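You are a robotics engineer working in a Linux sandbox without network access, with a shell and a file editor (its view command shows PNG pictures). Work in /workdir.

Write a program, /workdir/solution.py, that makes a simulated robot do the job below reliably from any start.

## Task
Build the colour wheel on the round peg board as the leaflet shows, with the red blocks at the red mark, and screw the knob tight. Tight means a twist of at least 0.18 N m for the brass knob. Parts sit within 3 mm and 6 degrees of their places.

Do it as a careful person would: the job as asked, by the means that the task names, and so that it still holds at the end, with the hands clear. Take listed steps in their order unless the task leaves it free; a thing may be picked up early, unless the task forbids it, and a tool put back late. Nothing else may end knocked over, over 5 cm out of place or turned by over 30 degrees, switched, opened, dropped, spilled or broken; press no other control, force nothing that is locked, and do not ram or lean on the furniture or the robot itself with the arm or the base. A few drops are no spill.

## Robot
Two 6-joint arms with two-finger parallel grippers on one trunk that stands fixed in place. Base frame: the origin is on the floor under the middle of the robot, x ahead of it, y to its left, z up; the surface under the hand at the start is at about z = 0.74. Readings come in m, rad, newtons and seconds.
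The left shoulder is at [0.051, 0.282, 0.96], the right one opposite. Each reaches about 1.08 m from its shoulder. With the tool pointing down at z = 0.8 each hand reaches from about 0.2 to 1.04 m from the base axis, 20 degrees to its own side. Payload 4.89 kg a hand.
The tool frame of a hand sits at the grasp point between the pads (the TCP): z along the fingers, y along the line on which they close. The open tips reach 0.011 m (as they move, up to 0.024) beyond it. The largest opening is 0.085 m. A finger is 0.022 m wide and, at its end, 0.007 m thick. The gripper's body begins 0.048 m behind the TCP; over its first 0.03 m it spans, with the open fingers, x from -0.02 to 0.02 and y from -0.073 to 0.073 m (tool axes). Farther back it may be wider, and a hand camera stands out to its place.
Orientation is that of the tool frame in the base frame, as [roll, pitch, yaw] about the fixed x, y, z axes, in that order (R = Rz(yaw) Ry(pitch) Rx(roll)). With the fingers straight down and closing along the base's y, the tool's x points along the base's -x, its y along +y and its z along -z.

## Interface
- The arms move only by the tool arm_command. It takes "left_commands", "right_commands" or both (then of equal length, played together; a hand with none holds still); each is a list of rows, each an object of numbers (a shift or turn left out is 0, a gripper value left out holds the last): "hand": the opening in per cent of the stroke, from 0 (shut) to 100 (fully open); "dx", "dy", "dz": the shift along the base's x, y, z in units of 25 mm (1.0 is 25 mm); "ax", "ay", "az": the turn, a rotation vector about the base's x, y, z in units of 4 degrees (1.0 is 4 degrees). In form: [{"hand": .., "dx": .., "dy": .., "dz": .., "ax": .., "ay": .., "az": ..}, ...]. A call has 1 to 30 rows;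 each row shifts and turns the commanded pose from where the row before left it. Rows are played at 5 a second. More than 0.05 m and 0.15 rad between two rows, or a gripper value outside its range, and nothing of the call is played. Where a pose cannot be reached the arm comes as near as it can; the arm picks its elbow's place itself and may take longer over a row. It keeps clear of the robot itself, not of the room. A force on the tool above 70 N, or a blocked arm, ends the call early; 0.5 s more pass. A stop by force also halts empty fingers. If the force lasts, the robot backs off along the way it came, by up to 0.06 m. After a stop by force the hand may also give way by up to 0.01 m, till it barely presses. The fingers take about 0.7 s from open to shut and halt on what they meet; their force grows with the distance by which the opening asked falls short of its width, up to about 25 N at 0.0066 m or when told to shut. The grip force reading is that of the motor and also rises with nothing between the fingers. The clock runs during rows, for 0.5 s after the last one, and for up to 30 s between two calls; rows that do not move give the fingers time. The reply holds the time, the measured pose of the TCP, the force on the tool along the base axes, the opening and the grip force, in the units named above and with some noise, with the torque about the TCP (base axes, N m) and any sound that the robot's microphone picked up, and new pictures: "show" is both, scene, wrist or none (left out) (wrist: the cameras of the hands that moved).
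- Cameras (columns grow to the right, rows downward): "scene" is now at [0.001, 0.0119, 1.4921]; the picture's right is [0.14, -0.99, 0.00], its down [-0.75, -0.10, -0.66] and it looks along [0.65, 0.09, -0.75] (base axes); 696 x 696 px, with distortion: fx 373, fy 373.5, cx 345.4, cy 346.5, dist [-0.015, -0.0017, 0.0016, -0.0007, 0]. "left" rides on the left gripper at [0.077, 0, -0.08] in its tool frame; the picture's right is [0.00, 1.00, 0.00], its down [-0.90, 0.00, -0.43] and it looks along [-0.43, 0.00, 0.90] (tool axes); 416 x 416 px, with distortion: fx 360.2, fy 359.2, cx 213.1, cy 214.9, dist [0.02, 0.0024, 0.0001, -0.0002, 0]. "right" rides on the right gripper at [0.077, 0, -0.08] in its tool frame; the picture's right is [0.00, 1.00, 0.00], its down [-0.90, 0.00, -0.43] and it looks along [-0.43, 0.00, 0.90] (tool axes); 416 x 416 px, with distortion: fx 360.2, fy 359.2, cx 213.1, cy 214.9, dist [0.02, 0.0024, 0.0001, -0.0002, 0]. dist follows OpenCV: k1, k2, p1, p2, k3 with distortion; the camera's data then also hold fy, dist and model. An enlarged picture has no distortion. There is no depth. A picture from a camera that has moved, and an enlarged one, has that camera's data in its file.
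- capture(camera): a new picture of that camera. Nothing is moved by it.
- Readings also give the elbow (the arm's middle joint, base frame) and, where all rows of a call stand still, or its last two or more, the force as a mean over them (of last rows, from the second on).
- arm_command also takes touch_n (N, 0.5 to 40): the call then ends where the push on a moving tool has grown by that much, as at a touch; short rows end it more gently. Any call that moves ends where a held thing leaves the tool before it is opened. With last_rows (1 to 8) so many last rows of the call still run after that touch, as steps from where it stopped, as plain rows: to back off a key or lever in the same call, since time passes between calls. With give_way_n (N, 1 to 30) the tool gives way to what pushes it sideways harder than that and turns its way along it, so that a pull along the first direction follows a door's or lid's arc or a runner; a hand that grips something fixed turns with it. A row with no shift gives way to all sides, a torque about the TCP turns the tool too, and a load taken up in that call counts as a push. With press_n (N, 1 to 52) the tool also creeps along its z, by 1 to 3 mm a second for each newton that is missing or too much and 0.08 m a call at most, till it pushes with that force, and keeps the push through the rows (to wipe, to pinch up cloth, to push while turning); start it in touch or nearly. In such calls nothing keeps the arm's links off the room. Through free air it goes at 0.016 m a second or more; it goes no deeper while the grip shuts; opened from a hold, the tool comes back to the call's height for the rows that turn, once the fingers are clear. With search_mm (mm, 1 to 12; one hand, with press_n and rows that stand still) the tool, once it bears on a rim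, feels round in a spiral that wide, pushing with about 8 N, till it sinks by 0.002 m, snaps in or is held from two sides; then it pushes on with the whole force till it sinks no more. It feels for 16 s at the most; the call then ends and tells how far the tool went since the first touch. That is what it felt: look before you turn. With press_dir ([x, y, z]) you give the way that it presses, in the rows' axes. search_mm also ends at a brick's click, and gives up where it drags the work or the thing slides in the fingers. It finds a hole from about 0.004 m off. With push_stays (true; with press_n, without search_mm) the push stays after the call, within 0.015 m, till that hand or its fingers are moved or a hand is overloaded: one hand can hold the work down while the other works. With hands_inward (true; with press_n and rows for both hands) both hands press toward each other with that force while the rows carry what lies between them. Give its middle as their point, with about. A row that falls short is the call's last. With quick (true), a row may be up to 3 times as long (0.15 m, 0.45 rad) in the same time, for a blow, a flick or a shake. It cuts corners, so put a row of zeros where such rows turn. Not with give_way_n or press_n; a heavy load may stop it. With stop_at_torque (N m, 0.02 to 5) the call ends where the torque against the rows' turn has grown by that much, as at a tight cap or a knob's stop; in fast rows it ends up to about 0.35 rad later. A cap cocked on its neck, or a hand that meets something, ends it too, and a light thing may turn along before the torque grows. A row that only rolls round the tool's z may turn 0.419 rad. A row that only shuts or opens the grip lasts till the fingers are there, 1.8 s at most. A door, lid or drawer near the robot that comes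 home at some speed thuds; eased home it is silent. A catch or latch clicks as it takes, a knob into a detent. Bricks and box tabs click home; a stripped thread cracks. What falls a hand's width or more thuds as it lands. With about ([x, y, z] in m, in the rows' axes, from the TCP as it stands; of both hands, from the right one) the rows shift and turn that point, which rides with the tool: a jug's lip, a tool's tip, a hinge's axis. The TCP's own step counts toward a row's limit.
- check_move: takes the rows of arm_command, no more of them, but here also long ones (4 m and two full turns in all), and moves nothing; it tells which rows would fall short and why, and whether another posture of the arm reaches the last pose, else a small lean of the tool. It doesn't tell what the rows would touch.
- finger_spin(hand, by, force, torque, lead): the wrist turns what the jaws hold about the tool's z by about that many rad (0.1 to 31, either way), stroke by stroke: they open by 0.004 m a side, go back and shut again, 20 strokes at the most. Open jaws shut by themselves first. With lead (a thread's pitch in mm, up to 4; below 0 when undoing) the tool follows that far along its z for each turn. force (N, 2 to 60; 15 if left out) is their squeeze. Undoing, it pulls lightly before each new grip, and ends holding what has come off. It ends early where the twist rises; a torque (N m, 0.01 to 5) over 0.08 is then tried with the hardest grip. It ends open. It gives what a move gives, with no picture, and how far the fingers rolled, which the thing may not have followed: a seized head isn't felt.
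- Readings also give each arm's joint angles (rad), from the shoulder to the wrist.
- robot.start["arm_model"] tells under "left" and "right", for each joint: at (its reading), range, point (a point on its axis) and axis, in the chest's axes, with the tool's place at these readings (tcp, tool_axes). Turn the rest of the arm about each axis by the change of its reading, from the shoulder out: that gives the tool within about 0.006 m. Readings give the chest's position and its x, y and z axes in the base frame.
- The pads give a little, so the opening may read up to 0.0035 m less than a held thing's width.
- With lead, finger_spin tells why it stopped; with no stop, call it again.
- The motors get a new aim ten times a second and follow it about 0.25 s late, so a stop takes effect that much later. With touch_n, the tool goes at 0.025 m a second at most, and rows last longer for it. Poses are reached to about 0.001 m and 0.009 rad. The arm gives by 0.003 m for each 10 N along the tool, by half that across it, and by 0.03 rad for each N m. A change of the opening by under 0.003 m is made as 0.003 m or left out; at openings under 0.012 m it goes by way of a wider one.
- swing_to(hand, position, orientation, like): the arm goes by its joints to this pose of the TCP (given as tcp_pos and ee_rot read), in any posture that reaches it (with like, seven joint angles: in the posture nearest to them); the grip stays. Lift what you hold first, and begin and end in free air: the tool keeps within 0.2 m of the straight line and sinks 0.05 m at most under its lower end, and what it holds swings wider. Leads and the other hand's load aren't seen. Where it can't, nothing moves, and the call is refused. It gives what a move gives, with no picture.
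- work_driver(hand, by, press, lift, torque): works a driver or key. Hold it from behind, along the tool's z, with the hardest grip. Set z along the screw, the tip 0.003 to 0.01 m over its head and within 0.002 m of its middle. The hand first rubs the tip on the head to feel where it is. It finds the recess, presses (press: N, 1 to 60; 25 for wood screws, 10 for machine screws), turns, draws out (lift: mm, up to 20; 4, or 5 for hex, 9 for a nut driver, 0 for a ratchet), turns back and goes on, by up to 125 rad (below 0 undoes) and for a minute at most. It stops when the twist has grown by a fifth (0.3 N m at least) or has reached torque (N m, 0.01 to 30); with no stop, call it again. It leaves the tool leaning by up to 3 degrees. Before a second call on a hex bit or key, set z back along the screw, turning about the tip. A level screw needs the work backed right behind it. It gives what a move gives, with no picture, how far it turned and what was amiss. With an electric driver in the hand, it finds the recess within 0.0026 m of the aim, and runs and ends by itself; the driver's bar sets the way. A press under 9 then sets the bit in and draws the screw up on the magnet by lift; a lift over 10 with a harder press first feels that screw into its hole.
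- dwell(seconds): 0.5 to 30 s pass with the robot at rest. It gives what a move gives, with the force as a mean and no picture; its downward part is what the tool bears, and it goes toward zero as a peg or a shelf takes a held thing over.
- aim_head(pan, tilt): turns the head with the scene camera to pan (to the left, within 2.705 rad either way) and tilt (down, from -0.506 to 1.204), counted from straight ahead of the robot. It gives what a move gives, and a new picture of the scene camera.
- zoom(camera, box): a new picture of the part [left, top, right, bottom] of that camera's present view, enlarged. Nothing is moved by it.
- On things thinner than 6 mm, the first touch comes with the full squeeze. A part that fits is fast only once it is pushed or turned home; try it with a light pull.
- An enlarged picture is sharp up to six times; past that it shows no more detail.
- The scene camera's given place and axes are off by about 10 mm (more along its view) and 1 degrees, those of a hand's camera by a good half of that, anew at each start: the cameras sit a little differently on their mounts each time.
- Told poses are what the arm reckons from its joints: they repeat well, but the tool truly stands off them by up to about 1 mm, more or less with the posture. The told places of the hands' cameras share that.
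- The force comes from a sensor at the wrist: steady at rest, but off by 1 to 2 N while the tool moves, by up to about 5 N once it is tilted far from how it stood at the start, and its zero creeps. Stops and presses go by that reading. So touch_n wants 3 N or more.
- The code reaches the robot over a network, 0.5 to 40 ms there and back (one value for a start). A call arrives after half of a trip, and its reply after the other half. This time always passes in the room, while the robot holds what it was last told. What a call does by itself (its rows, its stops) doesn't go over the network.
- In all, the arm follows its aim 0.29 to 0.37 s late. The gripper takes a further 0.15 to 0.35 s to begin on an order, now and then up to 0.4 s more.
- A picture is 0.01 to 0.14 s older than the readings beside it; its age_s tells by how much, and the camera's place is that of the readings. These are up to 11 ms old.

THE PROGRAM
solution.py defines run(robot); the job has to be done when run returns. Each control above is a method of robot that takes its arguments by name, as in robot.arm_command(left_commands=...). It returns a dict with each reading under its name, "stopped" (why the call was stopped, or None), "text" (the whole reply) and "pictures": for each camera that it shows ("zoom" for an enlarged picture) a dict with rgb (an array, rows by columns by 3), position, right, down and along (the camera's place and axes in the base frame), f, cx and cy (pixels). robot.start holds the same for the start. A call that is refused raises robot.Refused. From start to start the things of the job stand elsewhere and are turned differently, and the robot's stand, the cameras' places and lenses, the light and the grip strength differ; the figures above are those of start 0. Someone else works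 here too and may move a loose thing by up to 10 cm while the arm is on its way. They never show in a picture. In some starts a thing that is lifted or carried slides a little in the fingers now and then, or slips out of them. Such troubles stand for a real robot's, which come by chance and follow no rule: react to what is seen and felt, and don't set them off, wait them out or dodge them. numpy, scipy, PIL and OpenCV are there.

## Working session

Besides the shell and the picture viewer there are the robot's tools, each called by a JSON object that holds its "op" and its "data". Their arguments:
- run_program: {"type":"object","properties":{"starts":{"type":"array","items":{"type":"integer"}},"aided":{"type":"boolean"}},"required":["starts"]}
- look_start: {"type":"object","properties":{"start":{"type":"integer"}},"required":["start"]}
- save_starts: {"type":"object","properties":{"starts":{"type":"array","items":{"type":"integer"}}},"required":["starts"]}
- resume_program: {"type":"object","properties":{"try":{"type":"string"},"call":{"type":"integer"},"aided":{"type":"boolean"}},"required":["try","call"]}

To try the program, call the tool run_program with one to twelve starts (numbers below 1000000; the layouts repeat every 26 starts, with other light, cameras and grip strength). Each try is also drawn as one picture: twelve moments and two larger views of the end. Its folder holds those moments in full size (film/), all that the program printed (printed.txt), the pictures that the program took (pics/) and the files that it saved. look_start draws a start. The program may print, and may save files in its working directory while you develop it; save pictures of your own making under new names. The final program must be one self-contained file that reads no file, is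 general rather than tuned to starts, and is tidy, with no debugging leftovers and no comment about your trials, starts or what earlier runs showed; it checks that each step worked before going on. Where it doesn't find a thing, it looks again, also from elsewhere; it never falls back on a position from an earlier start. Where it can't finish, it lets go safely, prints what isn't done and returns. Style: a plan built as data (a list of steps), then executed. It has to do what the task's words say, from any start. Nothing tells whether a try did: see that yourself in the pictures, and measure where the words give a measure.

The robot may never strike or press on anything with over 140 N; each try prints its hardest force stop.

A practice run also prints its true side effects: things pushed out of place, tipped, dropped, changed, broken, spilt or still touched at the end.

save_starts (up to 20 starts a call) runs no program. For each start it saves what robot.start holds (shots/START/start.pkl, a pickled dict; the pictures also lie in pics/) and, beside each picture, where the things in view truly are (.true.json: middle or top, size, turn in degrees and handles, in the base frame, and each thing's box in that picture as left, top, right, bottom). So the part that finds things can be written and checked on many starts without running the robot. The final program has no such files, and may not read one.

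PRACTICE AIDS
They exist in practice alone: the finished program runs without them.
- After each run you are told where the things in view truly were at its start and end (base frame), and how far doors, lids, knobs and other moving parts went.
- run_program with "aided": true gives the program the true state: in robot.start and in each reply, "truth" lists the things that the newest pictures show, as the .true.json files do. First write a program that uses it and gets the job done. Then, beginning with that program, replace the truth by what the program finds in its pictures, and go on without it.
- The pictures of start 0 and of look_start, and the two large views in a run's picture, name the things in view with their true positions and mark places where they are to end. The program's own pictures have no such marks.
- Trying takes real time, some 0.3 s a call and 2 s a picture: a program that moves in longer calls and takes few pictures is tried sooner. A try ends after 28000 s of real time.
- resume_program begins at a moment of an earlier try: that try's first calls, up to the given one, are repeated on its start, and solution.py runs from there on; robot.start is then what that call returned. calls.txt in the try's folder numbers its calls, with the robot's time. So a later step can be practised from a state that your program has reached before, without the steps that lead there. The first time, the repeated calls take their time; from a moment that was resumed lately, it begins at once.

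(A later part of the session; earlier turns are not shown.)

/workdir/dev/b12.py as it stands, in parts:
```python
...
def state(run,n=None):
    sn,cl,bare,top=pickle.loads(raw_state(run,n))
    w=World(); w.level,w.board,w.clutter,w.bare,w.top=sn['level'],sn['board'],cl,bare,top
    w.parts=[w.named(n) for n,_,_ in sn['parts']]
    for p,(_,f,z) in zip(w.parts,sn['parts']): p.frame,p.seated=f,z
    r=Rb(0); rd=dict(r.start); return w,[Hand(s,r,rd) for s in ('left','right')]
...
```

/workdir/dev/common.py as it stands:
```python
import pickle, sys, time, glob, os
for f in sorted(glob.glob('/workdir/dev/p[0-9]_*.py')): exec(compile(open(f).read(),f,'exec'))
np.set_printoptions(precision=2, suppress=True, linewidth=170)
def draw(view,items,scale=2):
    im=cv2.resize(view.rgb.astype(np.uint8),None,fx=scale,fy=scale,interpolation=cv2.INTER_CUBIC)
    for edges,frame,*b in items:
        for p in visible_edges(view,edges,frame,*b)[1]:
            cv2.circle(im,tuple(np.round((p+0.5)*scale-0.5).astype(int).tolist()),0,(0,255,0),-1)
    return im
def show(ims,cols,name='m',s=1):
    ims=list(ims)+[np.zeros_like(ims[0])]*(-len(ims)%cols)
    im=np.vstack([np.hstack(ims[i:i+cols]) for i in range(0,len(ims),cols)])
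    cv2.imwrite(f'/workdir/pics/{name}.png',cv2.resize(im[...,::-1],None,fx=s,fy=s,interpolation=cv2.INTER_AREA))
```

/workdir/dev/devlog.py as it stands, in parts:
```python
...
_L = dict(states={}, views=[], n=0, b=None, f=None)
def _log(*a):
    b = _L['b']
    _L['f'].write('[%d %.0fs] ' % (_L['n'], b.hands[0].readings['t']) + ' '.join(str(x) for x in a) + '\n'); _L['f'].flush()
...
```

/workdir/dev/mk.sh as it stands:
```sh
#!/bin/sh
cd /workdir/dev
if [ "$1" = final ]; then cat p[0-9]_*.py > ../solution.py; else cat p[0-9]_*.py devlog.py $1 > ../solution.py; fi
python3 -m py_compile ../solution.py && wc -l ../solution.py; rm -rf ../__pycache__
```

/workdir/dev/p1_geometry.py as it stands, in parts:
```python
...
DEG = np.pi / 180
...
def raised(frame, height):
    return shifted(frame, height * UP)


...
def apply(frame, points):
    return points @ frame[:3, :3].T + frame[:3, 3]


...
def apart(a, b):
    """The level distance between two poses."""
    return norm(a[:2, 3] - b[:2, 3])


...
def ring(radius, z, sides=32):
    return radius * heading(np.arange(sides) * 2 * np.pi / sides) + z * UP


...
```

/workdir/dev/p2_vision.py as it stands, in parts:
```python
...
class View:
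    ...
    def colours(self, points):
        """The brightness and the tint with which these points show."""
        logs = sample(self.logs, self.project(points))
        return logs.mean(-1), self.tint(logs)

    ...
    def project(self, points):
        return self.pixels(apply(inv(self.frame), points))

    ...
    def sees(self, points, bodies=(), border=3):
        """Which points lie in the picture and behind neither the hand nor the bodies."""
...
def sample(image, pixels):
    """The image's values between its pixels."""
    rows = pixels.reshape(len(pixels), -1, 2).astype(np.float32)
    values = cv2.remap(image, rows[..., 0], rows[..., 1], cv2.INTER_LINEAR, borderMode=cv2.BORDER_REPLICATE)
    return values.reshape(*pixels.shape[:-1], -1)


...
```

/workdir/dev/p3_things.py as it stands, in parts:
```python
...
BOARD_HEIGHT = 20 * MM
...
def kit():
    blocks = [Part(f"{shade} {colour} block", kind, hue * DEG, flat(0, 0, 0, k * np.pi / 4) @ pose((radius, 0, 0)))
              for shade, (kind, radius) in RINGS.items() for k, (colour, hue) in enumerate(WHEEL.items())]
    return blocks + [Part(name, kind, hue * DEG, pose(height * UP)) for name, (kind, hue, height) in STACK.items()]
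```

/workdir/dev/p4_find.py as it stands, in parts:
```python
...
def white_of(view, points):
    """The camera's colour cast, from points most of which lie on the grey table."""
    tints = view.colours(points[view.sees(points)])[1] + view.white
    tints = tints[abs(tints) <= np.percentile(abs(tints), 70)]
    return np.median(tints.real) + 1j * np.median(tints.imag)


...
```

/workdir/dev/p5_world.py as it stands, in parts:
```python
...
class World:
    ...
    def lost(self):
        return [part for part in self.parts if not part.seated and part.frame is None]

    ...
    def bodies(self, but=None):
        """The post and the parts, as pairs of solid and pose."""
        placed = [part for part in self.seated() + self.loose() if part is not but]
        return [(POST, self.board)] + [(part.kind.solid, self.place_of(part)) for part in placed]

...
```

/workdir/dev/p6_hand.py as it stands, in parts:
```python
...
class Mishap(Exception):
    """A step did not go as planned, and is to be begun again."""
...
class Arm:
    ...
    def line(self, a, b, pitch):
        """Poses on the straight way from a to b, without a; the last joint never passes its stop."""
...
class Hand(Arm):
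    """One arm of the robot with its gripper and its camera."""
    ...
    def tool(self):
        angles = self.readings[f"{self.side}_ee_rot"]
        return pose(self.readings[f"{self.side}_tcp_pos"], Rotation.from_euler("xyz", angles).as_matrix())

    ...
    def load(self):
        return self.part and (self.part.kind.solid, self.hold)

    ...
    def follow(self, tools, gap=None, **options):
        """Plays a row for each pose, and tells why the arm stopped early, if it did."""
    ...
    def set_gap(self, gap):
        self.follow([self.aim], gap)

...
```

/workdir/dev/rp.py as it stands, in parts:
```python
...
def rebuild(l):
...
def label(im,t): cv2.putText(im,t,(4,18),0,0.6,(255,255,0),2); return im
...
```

{"op": "resume_program", "data": {"try": "026_start36", "call": 363}}

```text
start 36: the program ran to its end; ended at 680 s after 92 calls; force stops 0; side effects: none; picture: runs/027_start36/film.png
truly, at the start (base frame, m): round peg board middle [0.816, 0.158, 0.79], turned -88.0 degrees; deep red block middle [0.637, 0.406, 0.749], turned -33.0 degrees; deep orange block middle [0.639, 0.25, 0.749], turned -103.0 degrees; deep yellow block middle [0.985, 0.492, 0.749], turned 17.0 degrees; deep green block middle [0.853, 0.355, 0.749], turned 94.0 degrees; deep teal block middle [0.852, 0.499, 0.749], turned -62.0 degrees; deep blue block middle [0.653, 0.528, 0.749], turned -49.0 degrees; deep purple block middle [0.727, 0.392, 0.749], turned -95.0 degrees; deep pink block middle [0.935, 0.351, 0.749], turned -92.0 degrees; pale red block middle [1.016, -0.052, 0.755], turned -96.0 degrees; pale orange block middle [0.958, -0.044, 0.755], turned -102.0 degrees; pale yellow block middle [0.668, -0.085, 0.755], turned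 105.0 degrees; pale green block middle [0.728, -0.135, 0.755], turned -95.0 degrees; pale teal block middle [0.728, -0.021, 0.755], turned 174.0 degrees; pale blue block middle [0.607, 0.152, 0.755], turned -145.0 degrees; pale purple block middle [0.843, -0.028, 0.755], turned 167.0 degrees
truly, at the end (base frame, m): round peg board middle [0.816, 0.158, 0.79], turned -88.0 degrees; deep red block middle [0.735, 0.155, 0.769], turned 92.0 degrees; deep orange block middle [0.76, 0.098, 0.769], turned 137.0 degrees; deep yellow block middle [0.819, 0.076, 0.769], turned -177.0 degrees; deep green block middle [0.876, 0.102, 0.769], turned -133.0 degrees; deep teal block middle [0.898, 0.161, 0.769], turned -88.0 degrees; deep blue block middle [0.872, 0.217, 0.769], turned -43.0 degrees; deep purple block middle [0.813, 0.239, 0.769], turned 2.0 degrees; deep pink block middle [0.756, 0.213, 0.769], turned 47.0 degrees; pale red block middle [0.77, 0.156, 0.775], turned 92.0 degrees; pale orange block middle [0.785, 0.124, 0.775], turned 137.0 degrees; pale yellow block middle [0.818, 0.112, 0.775], turned -178.0 degrees; pale green block middle [0.85, 0.127, 0.775], turned -133.0 degrees; pale teal block middle [0.728, -0.021, 0.755], turned 174.0 degrees; pale blue block middle [0.607, 0.152, 0.755], turned -145.0 degrees; pale purple block middle [0.843, -0.028, 0.755], turned 167.0 degrees
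fit the pale orange block: the pale orange block is not where it was
fit the pale orange block: the pale orange block has slid in the fingers
The wheel is built and the knob is tight.
cpu 20 s, robot 680 s, 92 calls
```

```bash
cd /workdir/dev && grep -v "astray" ../runs/027_start36/log.txt | head -24 | cut -c1-175; python3 rp.py 027_start36 0 40 4 0.75
```

```text
[0 529s] TAKE pale red block [770.27 156.18 760.31] up+0 left +0/+0>+0/+0 w 46 to [0.65 0.3 ] cost 3 up+0
[8 552s]   hold True [ 1.19  0.2  -1.52] mm [-0.16  0.28 -0.07] deg gap 0.0462 sup 0.86
[13 558s] TAKE pale orange block [803.57 112.91 783.49] end+22 left -14/-6>+8/+0 w 31 to [0.76 0.36] cost 13 end+0
[15 565s]   lost pale orange block
[15 565s] PRINT fit the pale orange block: the pale orange block is not where it was
[17 567s]   glimpse pale orange block [768.3  154.54 816.3 ]
[23 574s] FOUND pale orange block 4 (array([803.56, 127.56, 780.22]), 'short+34')
[23 574s] TAKE pale orange block [801.24 112.24 780.47] short+34 left -45/-11>+45/+0 w 46 to [0.66 0.06] cost 9 up+0
[31 590s]   hold True [ 1.27 -0.19 -2.74] mm [ 0.01 -0.02 -0.08] deg gap 0.0462 sup 1.00
[31 590s] PRINT fit the pale orange block: the pale orange block has slid in the fingers
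[33 591s]   hold True [ 0.16 -0.07 -0.19] mm [ 0.    0.01 -0.1 ] deg gap 0.0462 sup 1.00
[38 597s] TAKE pale red block [646.58 300.85 740.02] up+0 left +35/+0>+35/+0 w 32 to [0.77 0.16] cost 2 up+0
[46 608s]   hold True [-0.11  0.44  0.22] mm [ 0.    0.01 -0.02] deg gap 0.032 sup 0.91
[46 608s]   board True [-0.44  0.29  0.17] mm [0.   0.   0.14] deg sup 0.74 n 342
[48 612s]   insert True 0.6 mm F [0.1, 0.0, 2.0] aim-tool [-0.25  0.02 -0.62] mm [ 0.09  0.11 -0.14] deg
[51 615s]   board True [ 0.48 -0.46 -0.4 ] mm [ 0.    0.   -0.21] deg sup 0.71 n 545
[51 615s]   seat pale red block True 1 sup 1.00 n 103 [-0.45  0.39  0.98 -0.24  0.56  0.3 ]
[51 615s] TAKE pale orange block [630.55  30.91 740.02] up+0 left -35/+0>-35/+0 w 32 to [0.78 0.12] cost 3 up+0
[59 627s]   hold True [-0.4   0.85 -0.03] mm [-0.05  0.02 -0.03] deg gap 0.032 sup 0.86
[59 627s]   board True [-0.58  0.    0.04] mm [ 0.   0.  -0.1] deg sup 0.81 n 304
[61 631s]   insert True -0.0 mm F [-0.2, -2.6, 1.2] aim-tool [-0.22 -0.16  0.3 ] mm [ 0.02 -0.3   0.08] deg
[64 635s]   board True [ 0.31  0.11 -0.31] mm [0.   0.   0.09] deg sup 0.80 n 532
[64 635s]   seat pale orange block True 1 sup 1.00 n 81 [-0.03 -0.02  0.39  0.15  0.46 -0.24]
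[64 635s] TAKE pale yellow block [669.75 -82.89 740.02] up+0 left -35/+0>-35/+0 w 32 to [0.82 0.11] cost 3 up+0
```

View /workdir/pics/m.png

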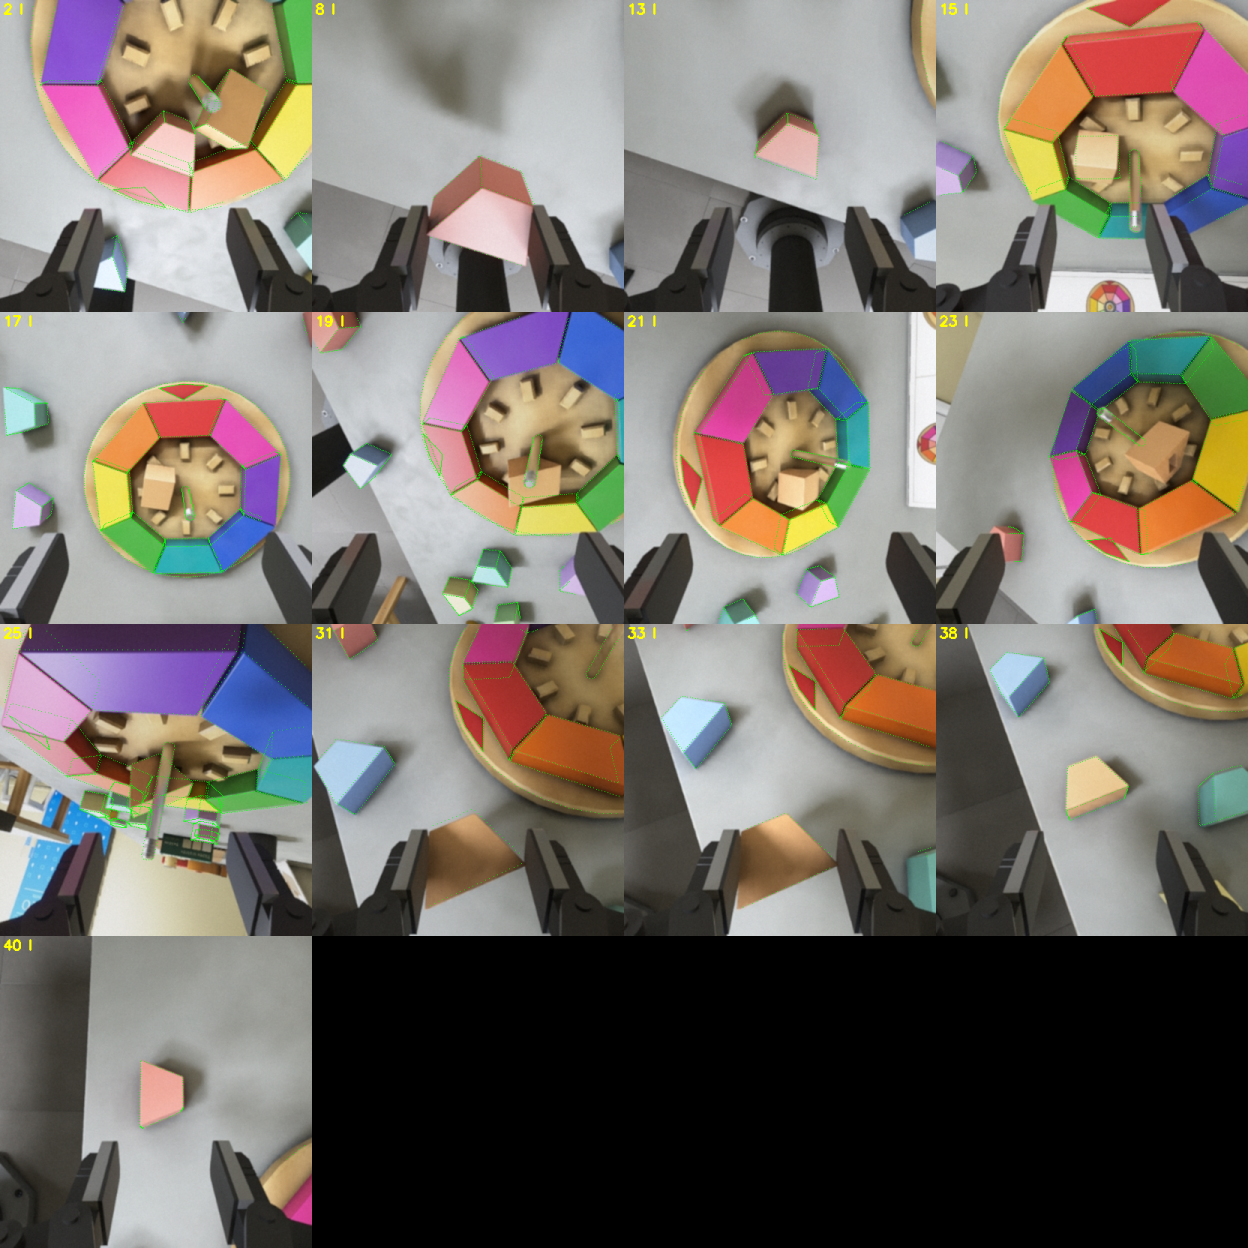

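```bash
cd /workdir/dev && cat > x_well.py <<'E'


_X = dict(left=None)
_glide = Hand.glide
def _glide2(s, *corners, gap=None):
    if _X['left'] is None:
        _X['rng'] = rng = np.random.default_rng(int(s.robot.start['left_tcp_pos'][0] * 1e4) + SEED)
        names = [p.name for p in kit()]
        _X['left'] = [names[i] for i in (*rng.choice(8, 2, replace=False), *rng.choice(8, 6, replace=False) + 8, 16, 17, 18, 19)]
    rng, B = _X['rng'], _L['b'].world.board
    if s.part and s.part.name in _X['left'] and apart(s.aim, corners[-1]) > 0.08 and apart(corners[-1], B) < 0.11:
        _X['left'].remove(s.part.name)
        tools = [t for a, b in zip([s.aim, *corners], corners) for t in s.line(a, b, 0.035)]
        k = int(rng.choice([i for i, t in enumerate(tools) if apart(t, B) < 0.11]))
        if s.follow(tools[:max(k, 1)], quick=True): raise Mishap('natural stop')
        rest = (tools[max(k, 1):] + [tools[-1]] * 3)[:3]
        s.follow(rest, s.gap + 0.012, quick=True); _log('INJECT', s.part.name, s.tool[:3, 3] * 1e3); s.follow([raised(s.aim, 0.04)], quick=True); s.set_gap(0)
        raise Mishap('injected drop')
    _glide(s, *corners, gap=gap)
Hand.glide = _glide2
def print(*a):
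    if 'injected' not in str(a): builtins.print(*[str(x)[:130] for x in a])
    _log('PRINT', *a)
SEED = 0
E
./mk.sh x_well.py
```

```text
2043 ../solution.py
```

{"op": "run_program", "data": {"starts": [52,53,55,57]}}

```text
start 52: the program ran to its end; ended at 1920 s after 1139 calls; force stops 0; side effects: none; picture: runs/028_start52/film.png
truly, at the start (base frame, m): round peg board middle [0.854, 0.179, 0.79], turned -88.0 degrees; deep red block middle [0.643, 0.291, 0.749], turned 172.0 degrees; deep orange block middle [0.736, 0.362, 0.749], turned 87.0 degrees; deep yellow block middle [0.927, 0.499, 0.749], turned -74.0 degrees; deep green block middle [0.841, 0.369, 0.749], turned -78.0 degrees; deep teal block middle [0.83, 0.512, 0.749], turned -77.0 degrees; deep blue block middle [0.669, 0.537, 0.749], turned -1.0 degrees; deep purple block middle [0.656, 0.41, 0.749], turned 135.0 degrees; deep pink block middle [0.967, 0.406, 0.749], turned -164.0 degrees; pale red block middle [0.98, -0.136, 0.755], turned 89.0 degrees; pale orange block middle [0.987, -0.044, 0.755], turned -126.0 degrees; pale yellow block middle [0.64, -0.121, 0.755], turned 95.0 degrees; pale green block middle [0.836, -0.115, 0.755], turned -109.0 degrees; pale teal block middle [0.878, -0.011, 0.755], turned -68.0 degrees; pale blue block middle [0.653, 0.135, 0.755], turned 87.0 degrees; pale purple block middle [0.705, 0.01, 0.755], turned -79.0 degrees
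truly, at the end (base frame, m): round peg board middle [0.853, 0.178, 0.79], turned -88.0 degrees; deep red block middle [0.772, 0.175, 0.769], turned 92.0 degrees; deep orange block middle [0.797, 0.118, 0.769], turned 137.0 degrees; deep yellow block middle [0.856, 0.096, 0.769], turned -178.0 degrees; deep green block middle [0.913, 0.122, 0.769], turned -134.0 degrees; deep teal block middle [0.935, 0.18, 0.769], turned -88.0 degrees; deep blue block middle [0.908, 0.238, 0.769], turned -42.0 degrees; deep purple block middle [0.85, 0.26, 0.769], turned 2.0 degrees; deep pink block middle [0.793, 0.234, 0.769], turned 47.0 degrees; pale red block middle [0.806, 0.176, 0.775], turned 93.0 degrees; pale orange block middle [0.821, 0.144, 0.775], turned 138.0 degrees; pale yellow block middle [0.855, 0.132, 0.775], turned -179.0 degrees; pale green block middle [0.887, 0.146, 0.775], turned -132.0 degrees; pale teal block middle [0.899, 0.179, 0.775], turned -88.0 degrees; pale blue block middle [0.884, 0.212, 0.775], turned -44.0 degrees; pale purple block middle [0.851, 0.224, 0.775], turned 0.0 degrees
fit the pale red block: the pale red block has slid in the fingers
fit the pale orange block: the fingers did not get round the pale orange block
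fit the pale orange block: the pale orange block has slid in the fingers
fit the pale orange block: the pale orange block does not go in
fit the pale teal block: the pale teal block has slid in the fingers
fit the pale purple block: the pale purple block has slid in the fingers
The wheel is built and the knob is tight.
cpu 216 s, robot 1920 s, 1139 calls

start 53: the program ran to its end; ended at 1694 s after 998 calls; force stops 0; side effects: none; picture: runs/028_start53/film.png
truly, at the start (base frame, m): round peg board middle [0.852, 0.175, 0.79], turned -93.0 degrees; deep red block middle [0.653, 0.365, 0.749], turned -4.0 degrees; deep orange block middle [0.858, 0.42, 0.749], turned -88.0 degrees; deep yellow block middle [1.045, 0.53, 0.749], turned -7.0 degrees; deep green block middle [0.773, 0.372, 0.749], turned -164.0 degrees; deep teal block middle [0.85, 0.52, 0.749], turned 91.0 degrees; deep blue block middle [0.661, 0.465, 0.749], turned -116.0 degrees; deep purple block middle [0.755, 0.493, 0.749], turned -89.0 degrees; deep pink block middle [0.956, 0.401, 0.749], turned -179.0 degrees; pale red block middle [0.992, -0.111, 0.755], turned 70.0 degrees; pale orange block middle [0.94, -0.033, 0.755], turned -103.0 degrees; pale yellow block middle [0.638, -0.044, 0.755], turned 160.0 degrees; pale green block middle [0.731, -0.098, 0.755], turned -129.0 degrees; pale teal block middle [0.776, -0.025, 0.755], turned 91.0 degrees; pale blue block middle [0.718, -0.003, 0.755], turned 69.0 degrees; pale purple block middle [0.851, -0.001, 0.755], turned 12.0 degrees
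truly, at the end (base frame, m): round peg board middle [0.848, 0.177, 0.79], turned -93.0 degrees; deep red block middle [0.767, 0.181, 0.769], turned 87.0 degrees; deep orange block middle [0.788, 0.122, 0.769], turned 132.0 degrees; deep yellow block middle [0.844, 0.095, 0.769], turned 177.0 degrees; deep green block middle [0.903, 0.116, 0.769], turned -139.0 degrees; deep teal block middle [0.93, 0.172, 0.769], turned -93.0 degrees; deep blue block middle [0.909, 0.231, 0.769], turned -47.0 degrees; deep purple block middle [0.852, 0.258, 0.769], turned -3.0 degrees; deep pink block middle [0.794, 0.237, 0.769], turned 42.0 degrees; pale red block middle [0.802, 0.179, 0.775], turned 86.0 degrees; pale orange block middle [0.813, 0.146, 0.775], turned 133.0 degrees; pale yellow block middle [0.846, 0.13, 0.775], turned 177.0 degrees; pale green block middle [0.879, 0.142, 0.775], turned -139.0 degrees; pale teal block middle [0.895, 0.174, 0.775], turned -93.0 degrees; pale blue block middle [0.882, 0.207, 0.775], turned -49.0 degrees; pale purple block middle [0.851, 0.223, 0.775], turned -4.0 degrees
calibrate the left camera: the left camera's pictures of the board do not agree
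calibrate the left camera: the left camera's pictures of the board do not agree
calibrate the left camera: the left camera's pictures of the board do not agree
calibrate the left camera: the left camera's pictures of the board do not agree
calibrate the left camera: the left camera's pictures of the board do not agree
calibrate the left camera: the left camera's pictures of the board do not agree
calibrate the left camera: the left camera's pictures of the board do not agree
calibrate the left camera: the left camera's pictures of the board do not agree
fit the deep orange block: the fingers did not get round the deep orange block
fit the pale green block: the pale green block has slid in the fingers
The wheel is built and the knob is tight.
cpu 153 s, robot 1694 s, 998 calls

start 55: the program ran to its end; ended at 1518 s after 994 calls; force stops 0; side effects: none; picture: runs/028_start55/film.png
truly, at the start (base frame, m): round peg board middle [0.907, 0.13, 0.79], turned -90.0 degrees; deep red block middle [0.7, 0.159, 0.749], turned 48.0 degrees; deep orange block middle [0.806, 0.316, 0.749], turned -99.0 degrees; deep yellow block middle [0.978, 0.477, 0.749], turned -107.0 degrees; deep green block middle [0.867, 0.322, 0.749], turned -85.0 degrees; deep teal block middle [0.898, 0.469, 0.749], turned -64.0 degrees; deep blue block middle [0.721, 0.369, 0.749], turned 34.0 degrees; deep purple block middle [0.791, 0.48, 0.749], turned -100.0 degrees; deep pink block middle [0.999, 0.345, 0.749], turned -5.0 degrees; pale red block middle [1.012, -0.153, 0.755], turned 97.0 degrees; pale orange block middle [0.967, -0.085, 0.755], turned -88.0 degrees; pale yellow block middle [0.661, -0.057, 0.755], turned -50.0 degrees; pale green block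 middle [0.825, -0.173, 0.755], turned -111.0 degrees; pale teal block middle [0.792, -0.074, 0.755], turned -79.0 degrees; pale blue block middle [0.725, 0.077, 0.755], turned -165.0 degrees; pale purple block middle [0.876, -0.091, 0.755], turned -107.0 degrees
truly, at the end (base frame, m): round peg board middle [0.879, 0.14, 0.79], turned -90.0 degrees; deep red block middle [0.797, 0.141, 0.769], turned 90.0 degrees; deep orange block middle [0.82, 0.082, 0.769], turned 135.0 degrees; deep yellow block middle [0.878, 0.058, 0.769], turned -178.0 degrees; deep green block middle [0.936, 0.082, 0.769], turned -135.0 degrees; deep teal block middle [0.961, 0.139, 0.769], turned -91.0 degrees; deep blue block middle [0.937, 0.197, 0.769], turned -47.0 degrees; deep purple block middle [0.879, 0.222, 0.769], turned 0.0 degrees; deep pink block middle [0.821, 0.198, 0.769], turned 44.0 degrees; pale red block middle [0.832, 0.14, 0.775], turned 90.0 degrees; pale orange block middle [0.846, 0.107, 0.775], turned 135.0 degrees; pale yellow block middle [0.879, 0.094, 0.775], turned 180.0 degrees; pale green block middle [0.911, 0.107, 0.775], turned -134.0 degrees; pale teal block middle [0.925, 0.14, 0.775], turned -91.0 degrees; pale blue block middle [0.912, 0.172, 0.775], turned -45.0 degrees; pale purple block middle [0.88, 0.186, 0.775], turned 0.0 degrees
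fit the deep teal block: the deep teal block cannot go to its seat as it is held
fit the pale orange block: the pale orange block does not go in
Stopped: the black hub is not to be found. Not done: fit the black hub; fit the grey disc; fit the white disc; fit the brass knob;
cpu 224 s, robot 1518 s, 994 calls

start 57: the program ran to its end; ended at 454 s after 318 calls; force stops 0; side effects: none; picture: runs/028_start57/film.png
truly, at the start (base frame, m): round peg board middle [0.862, 0.046, 0.79], turned 90.0 degrees; deep red block middle [0.668, 0.152, 0.749], turned 12.0 degrees; deep orange block middle [0.717, 0.243, 0.749], turned -103.0 degrees; deep yellow block middle [0.971, 0.328, 0.749], turned 32.0 degrees; deep green block middle [0.802, 0.229, 0.749], turned -93.0 degrees; deep teal block middle [0.876, 0.385, 0.749], turned -111.0 degrees; deep blue block middle [0.648, 0.375, 0.749], turned 16.0 degrees; deep purple block middle [0.745, 0.362, 0.749], turned -90.0 degrees; deep pink block middle [0.895, 0.221, 0.749], turned -164.0 degrees; pale red block middle [0.981, -0.179, 0.755], turned -76.0 degrees; pale orange block middle [0.891, -0.126, 0.755], turned -173.0 degrees; pale yellow block middle [0.7, -0.091, 0.755], turned 113.0 degrees; pale green block middle [0.681, -0.213, 0.755], turned 94.0 degrees; pale teal block middle [0.742, -0.194, 0.755], turned -80.0 degrees; pale blue block middle [0.702, -0.017, 0.755], turned -95.0 degrees; pale purple block middle [0.817, -0.167, 0.755], turned 97.0 degrees
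truly, at the end (base frame, m): round peg board middle [0.862, 0.046, 0.79], turned 90.0 degrees; deep red block middle [0.668, 0.152, 0.749], turned 12.0 degrees; deep orange block middle [0.717, 0.243, 0.749], turned -103.0 degrees; deep yellow block middle [0.971, 0.328, 0.749], turned 32.0 degrees; deep green block middle [0.802, 0.229, 0.749], turned -93.0 degrees; deep teal block middle [0.876, 0.385, 0.749], turned -111.0 degrees; deep blue block middle [0.648, 0.375, 0.749], turned 16.0 degrees; deep purple block middle [0.745, 0.362, 0.749], turned -90.0 degrees; deep pink block middle [0.895, 0.221, 0.749], turned -164.0 degrees; pale red block middle [0.981, -0.179, 0.755], turned -76.0 degrees; pale orange block middle [0.891, -0.126, 0.755], turned -173.0 degrees; pale yellow block middle [0.7, -0.091, 0.755], turned 113.0 degrees; pale green block middle [0.681, -0.213, 0.755], turned 94.0 degrees; pale teal block middle [0.742, -0.194, 0.755], turned -80.0 degrees; pale blue block middle [0.702, -0.017, 0.755], turned -95.0 degrees; pale purple block middle [0.817, -0.167, 0.755], turned 97.0 degrees
Stopped: the deep green block is not to be found. Not done: fit the deep red block; fit the deep orange block; fit the deep yellow
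cpu 52 s, robot 454 s, 318 calls
```

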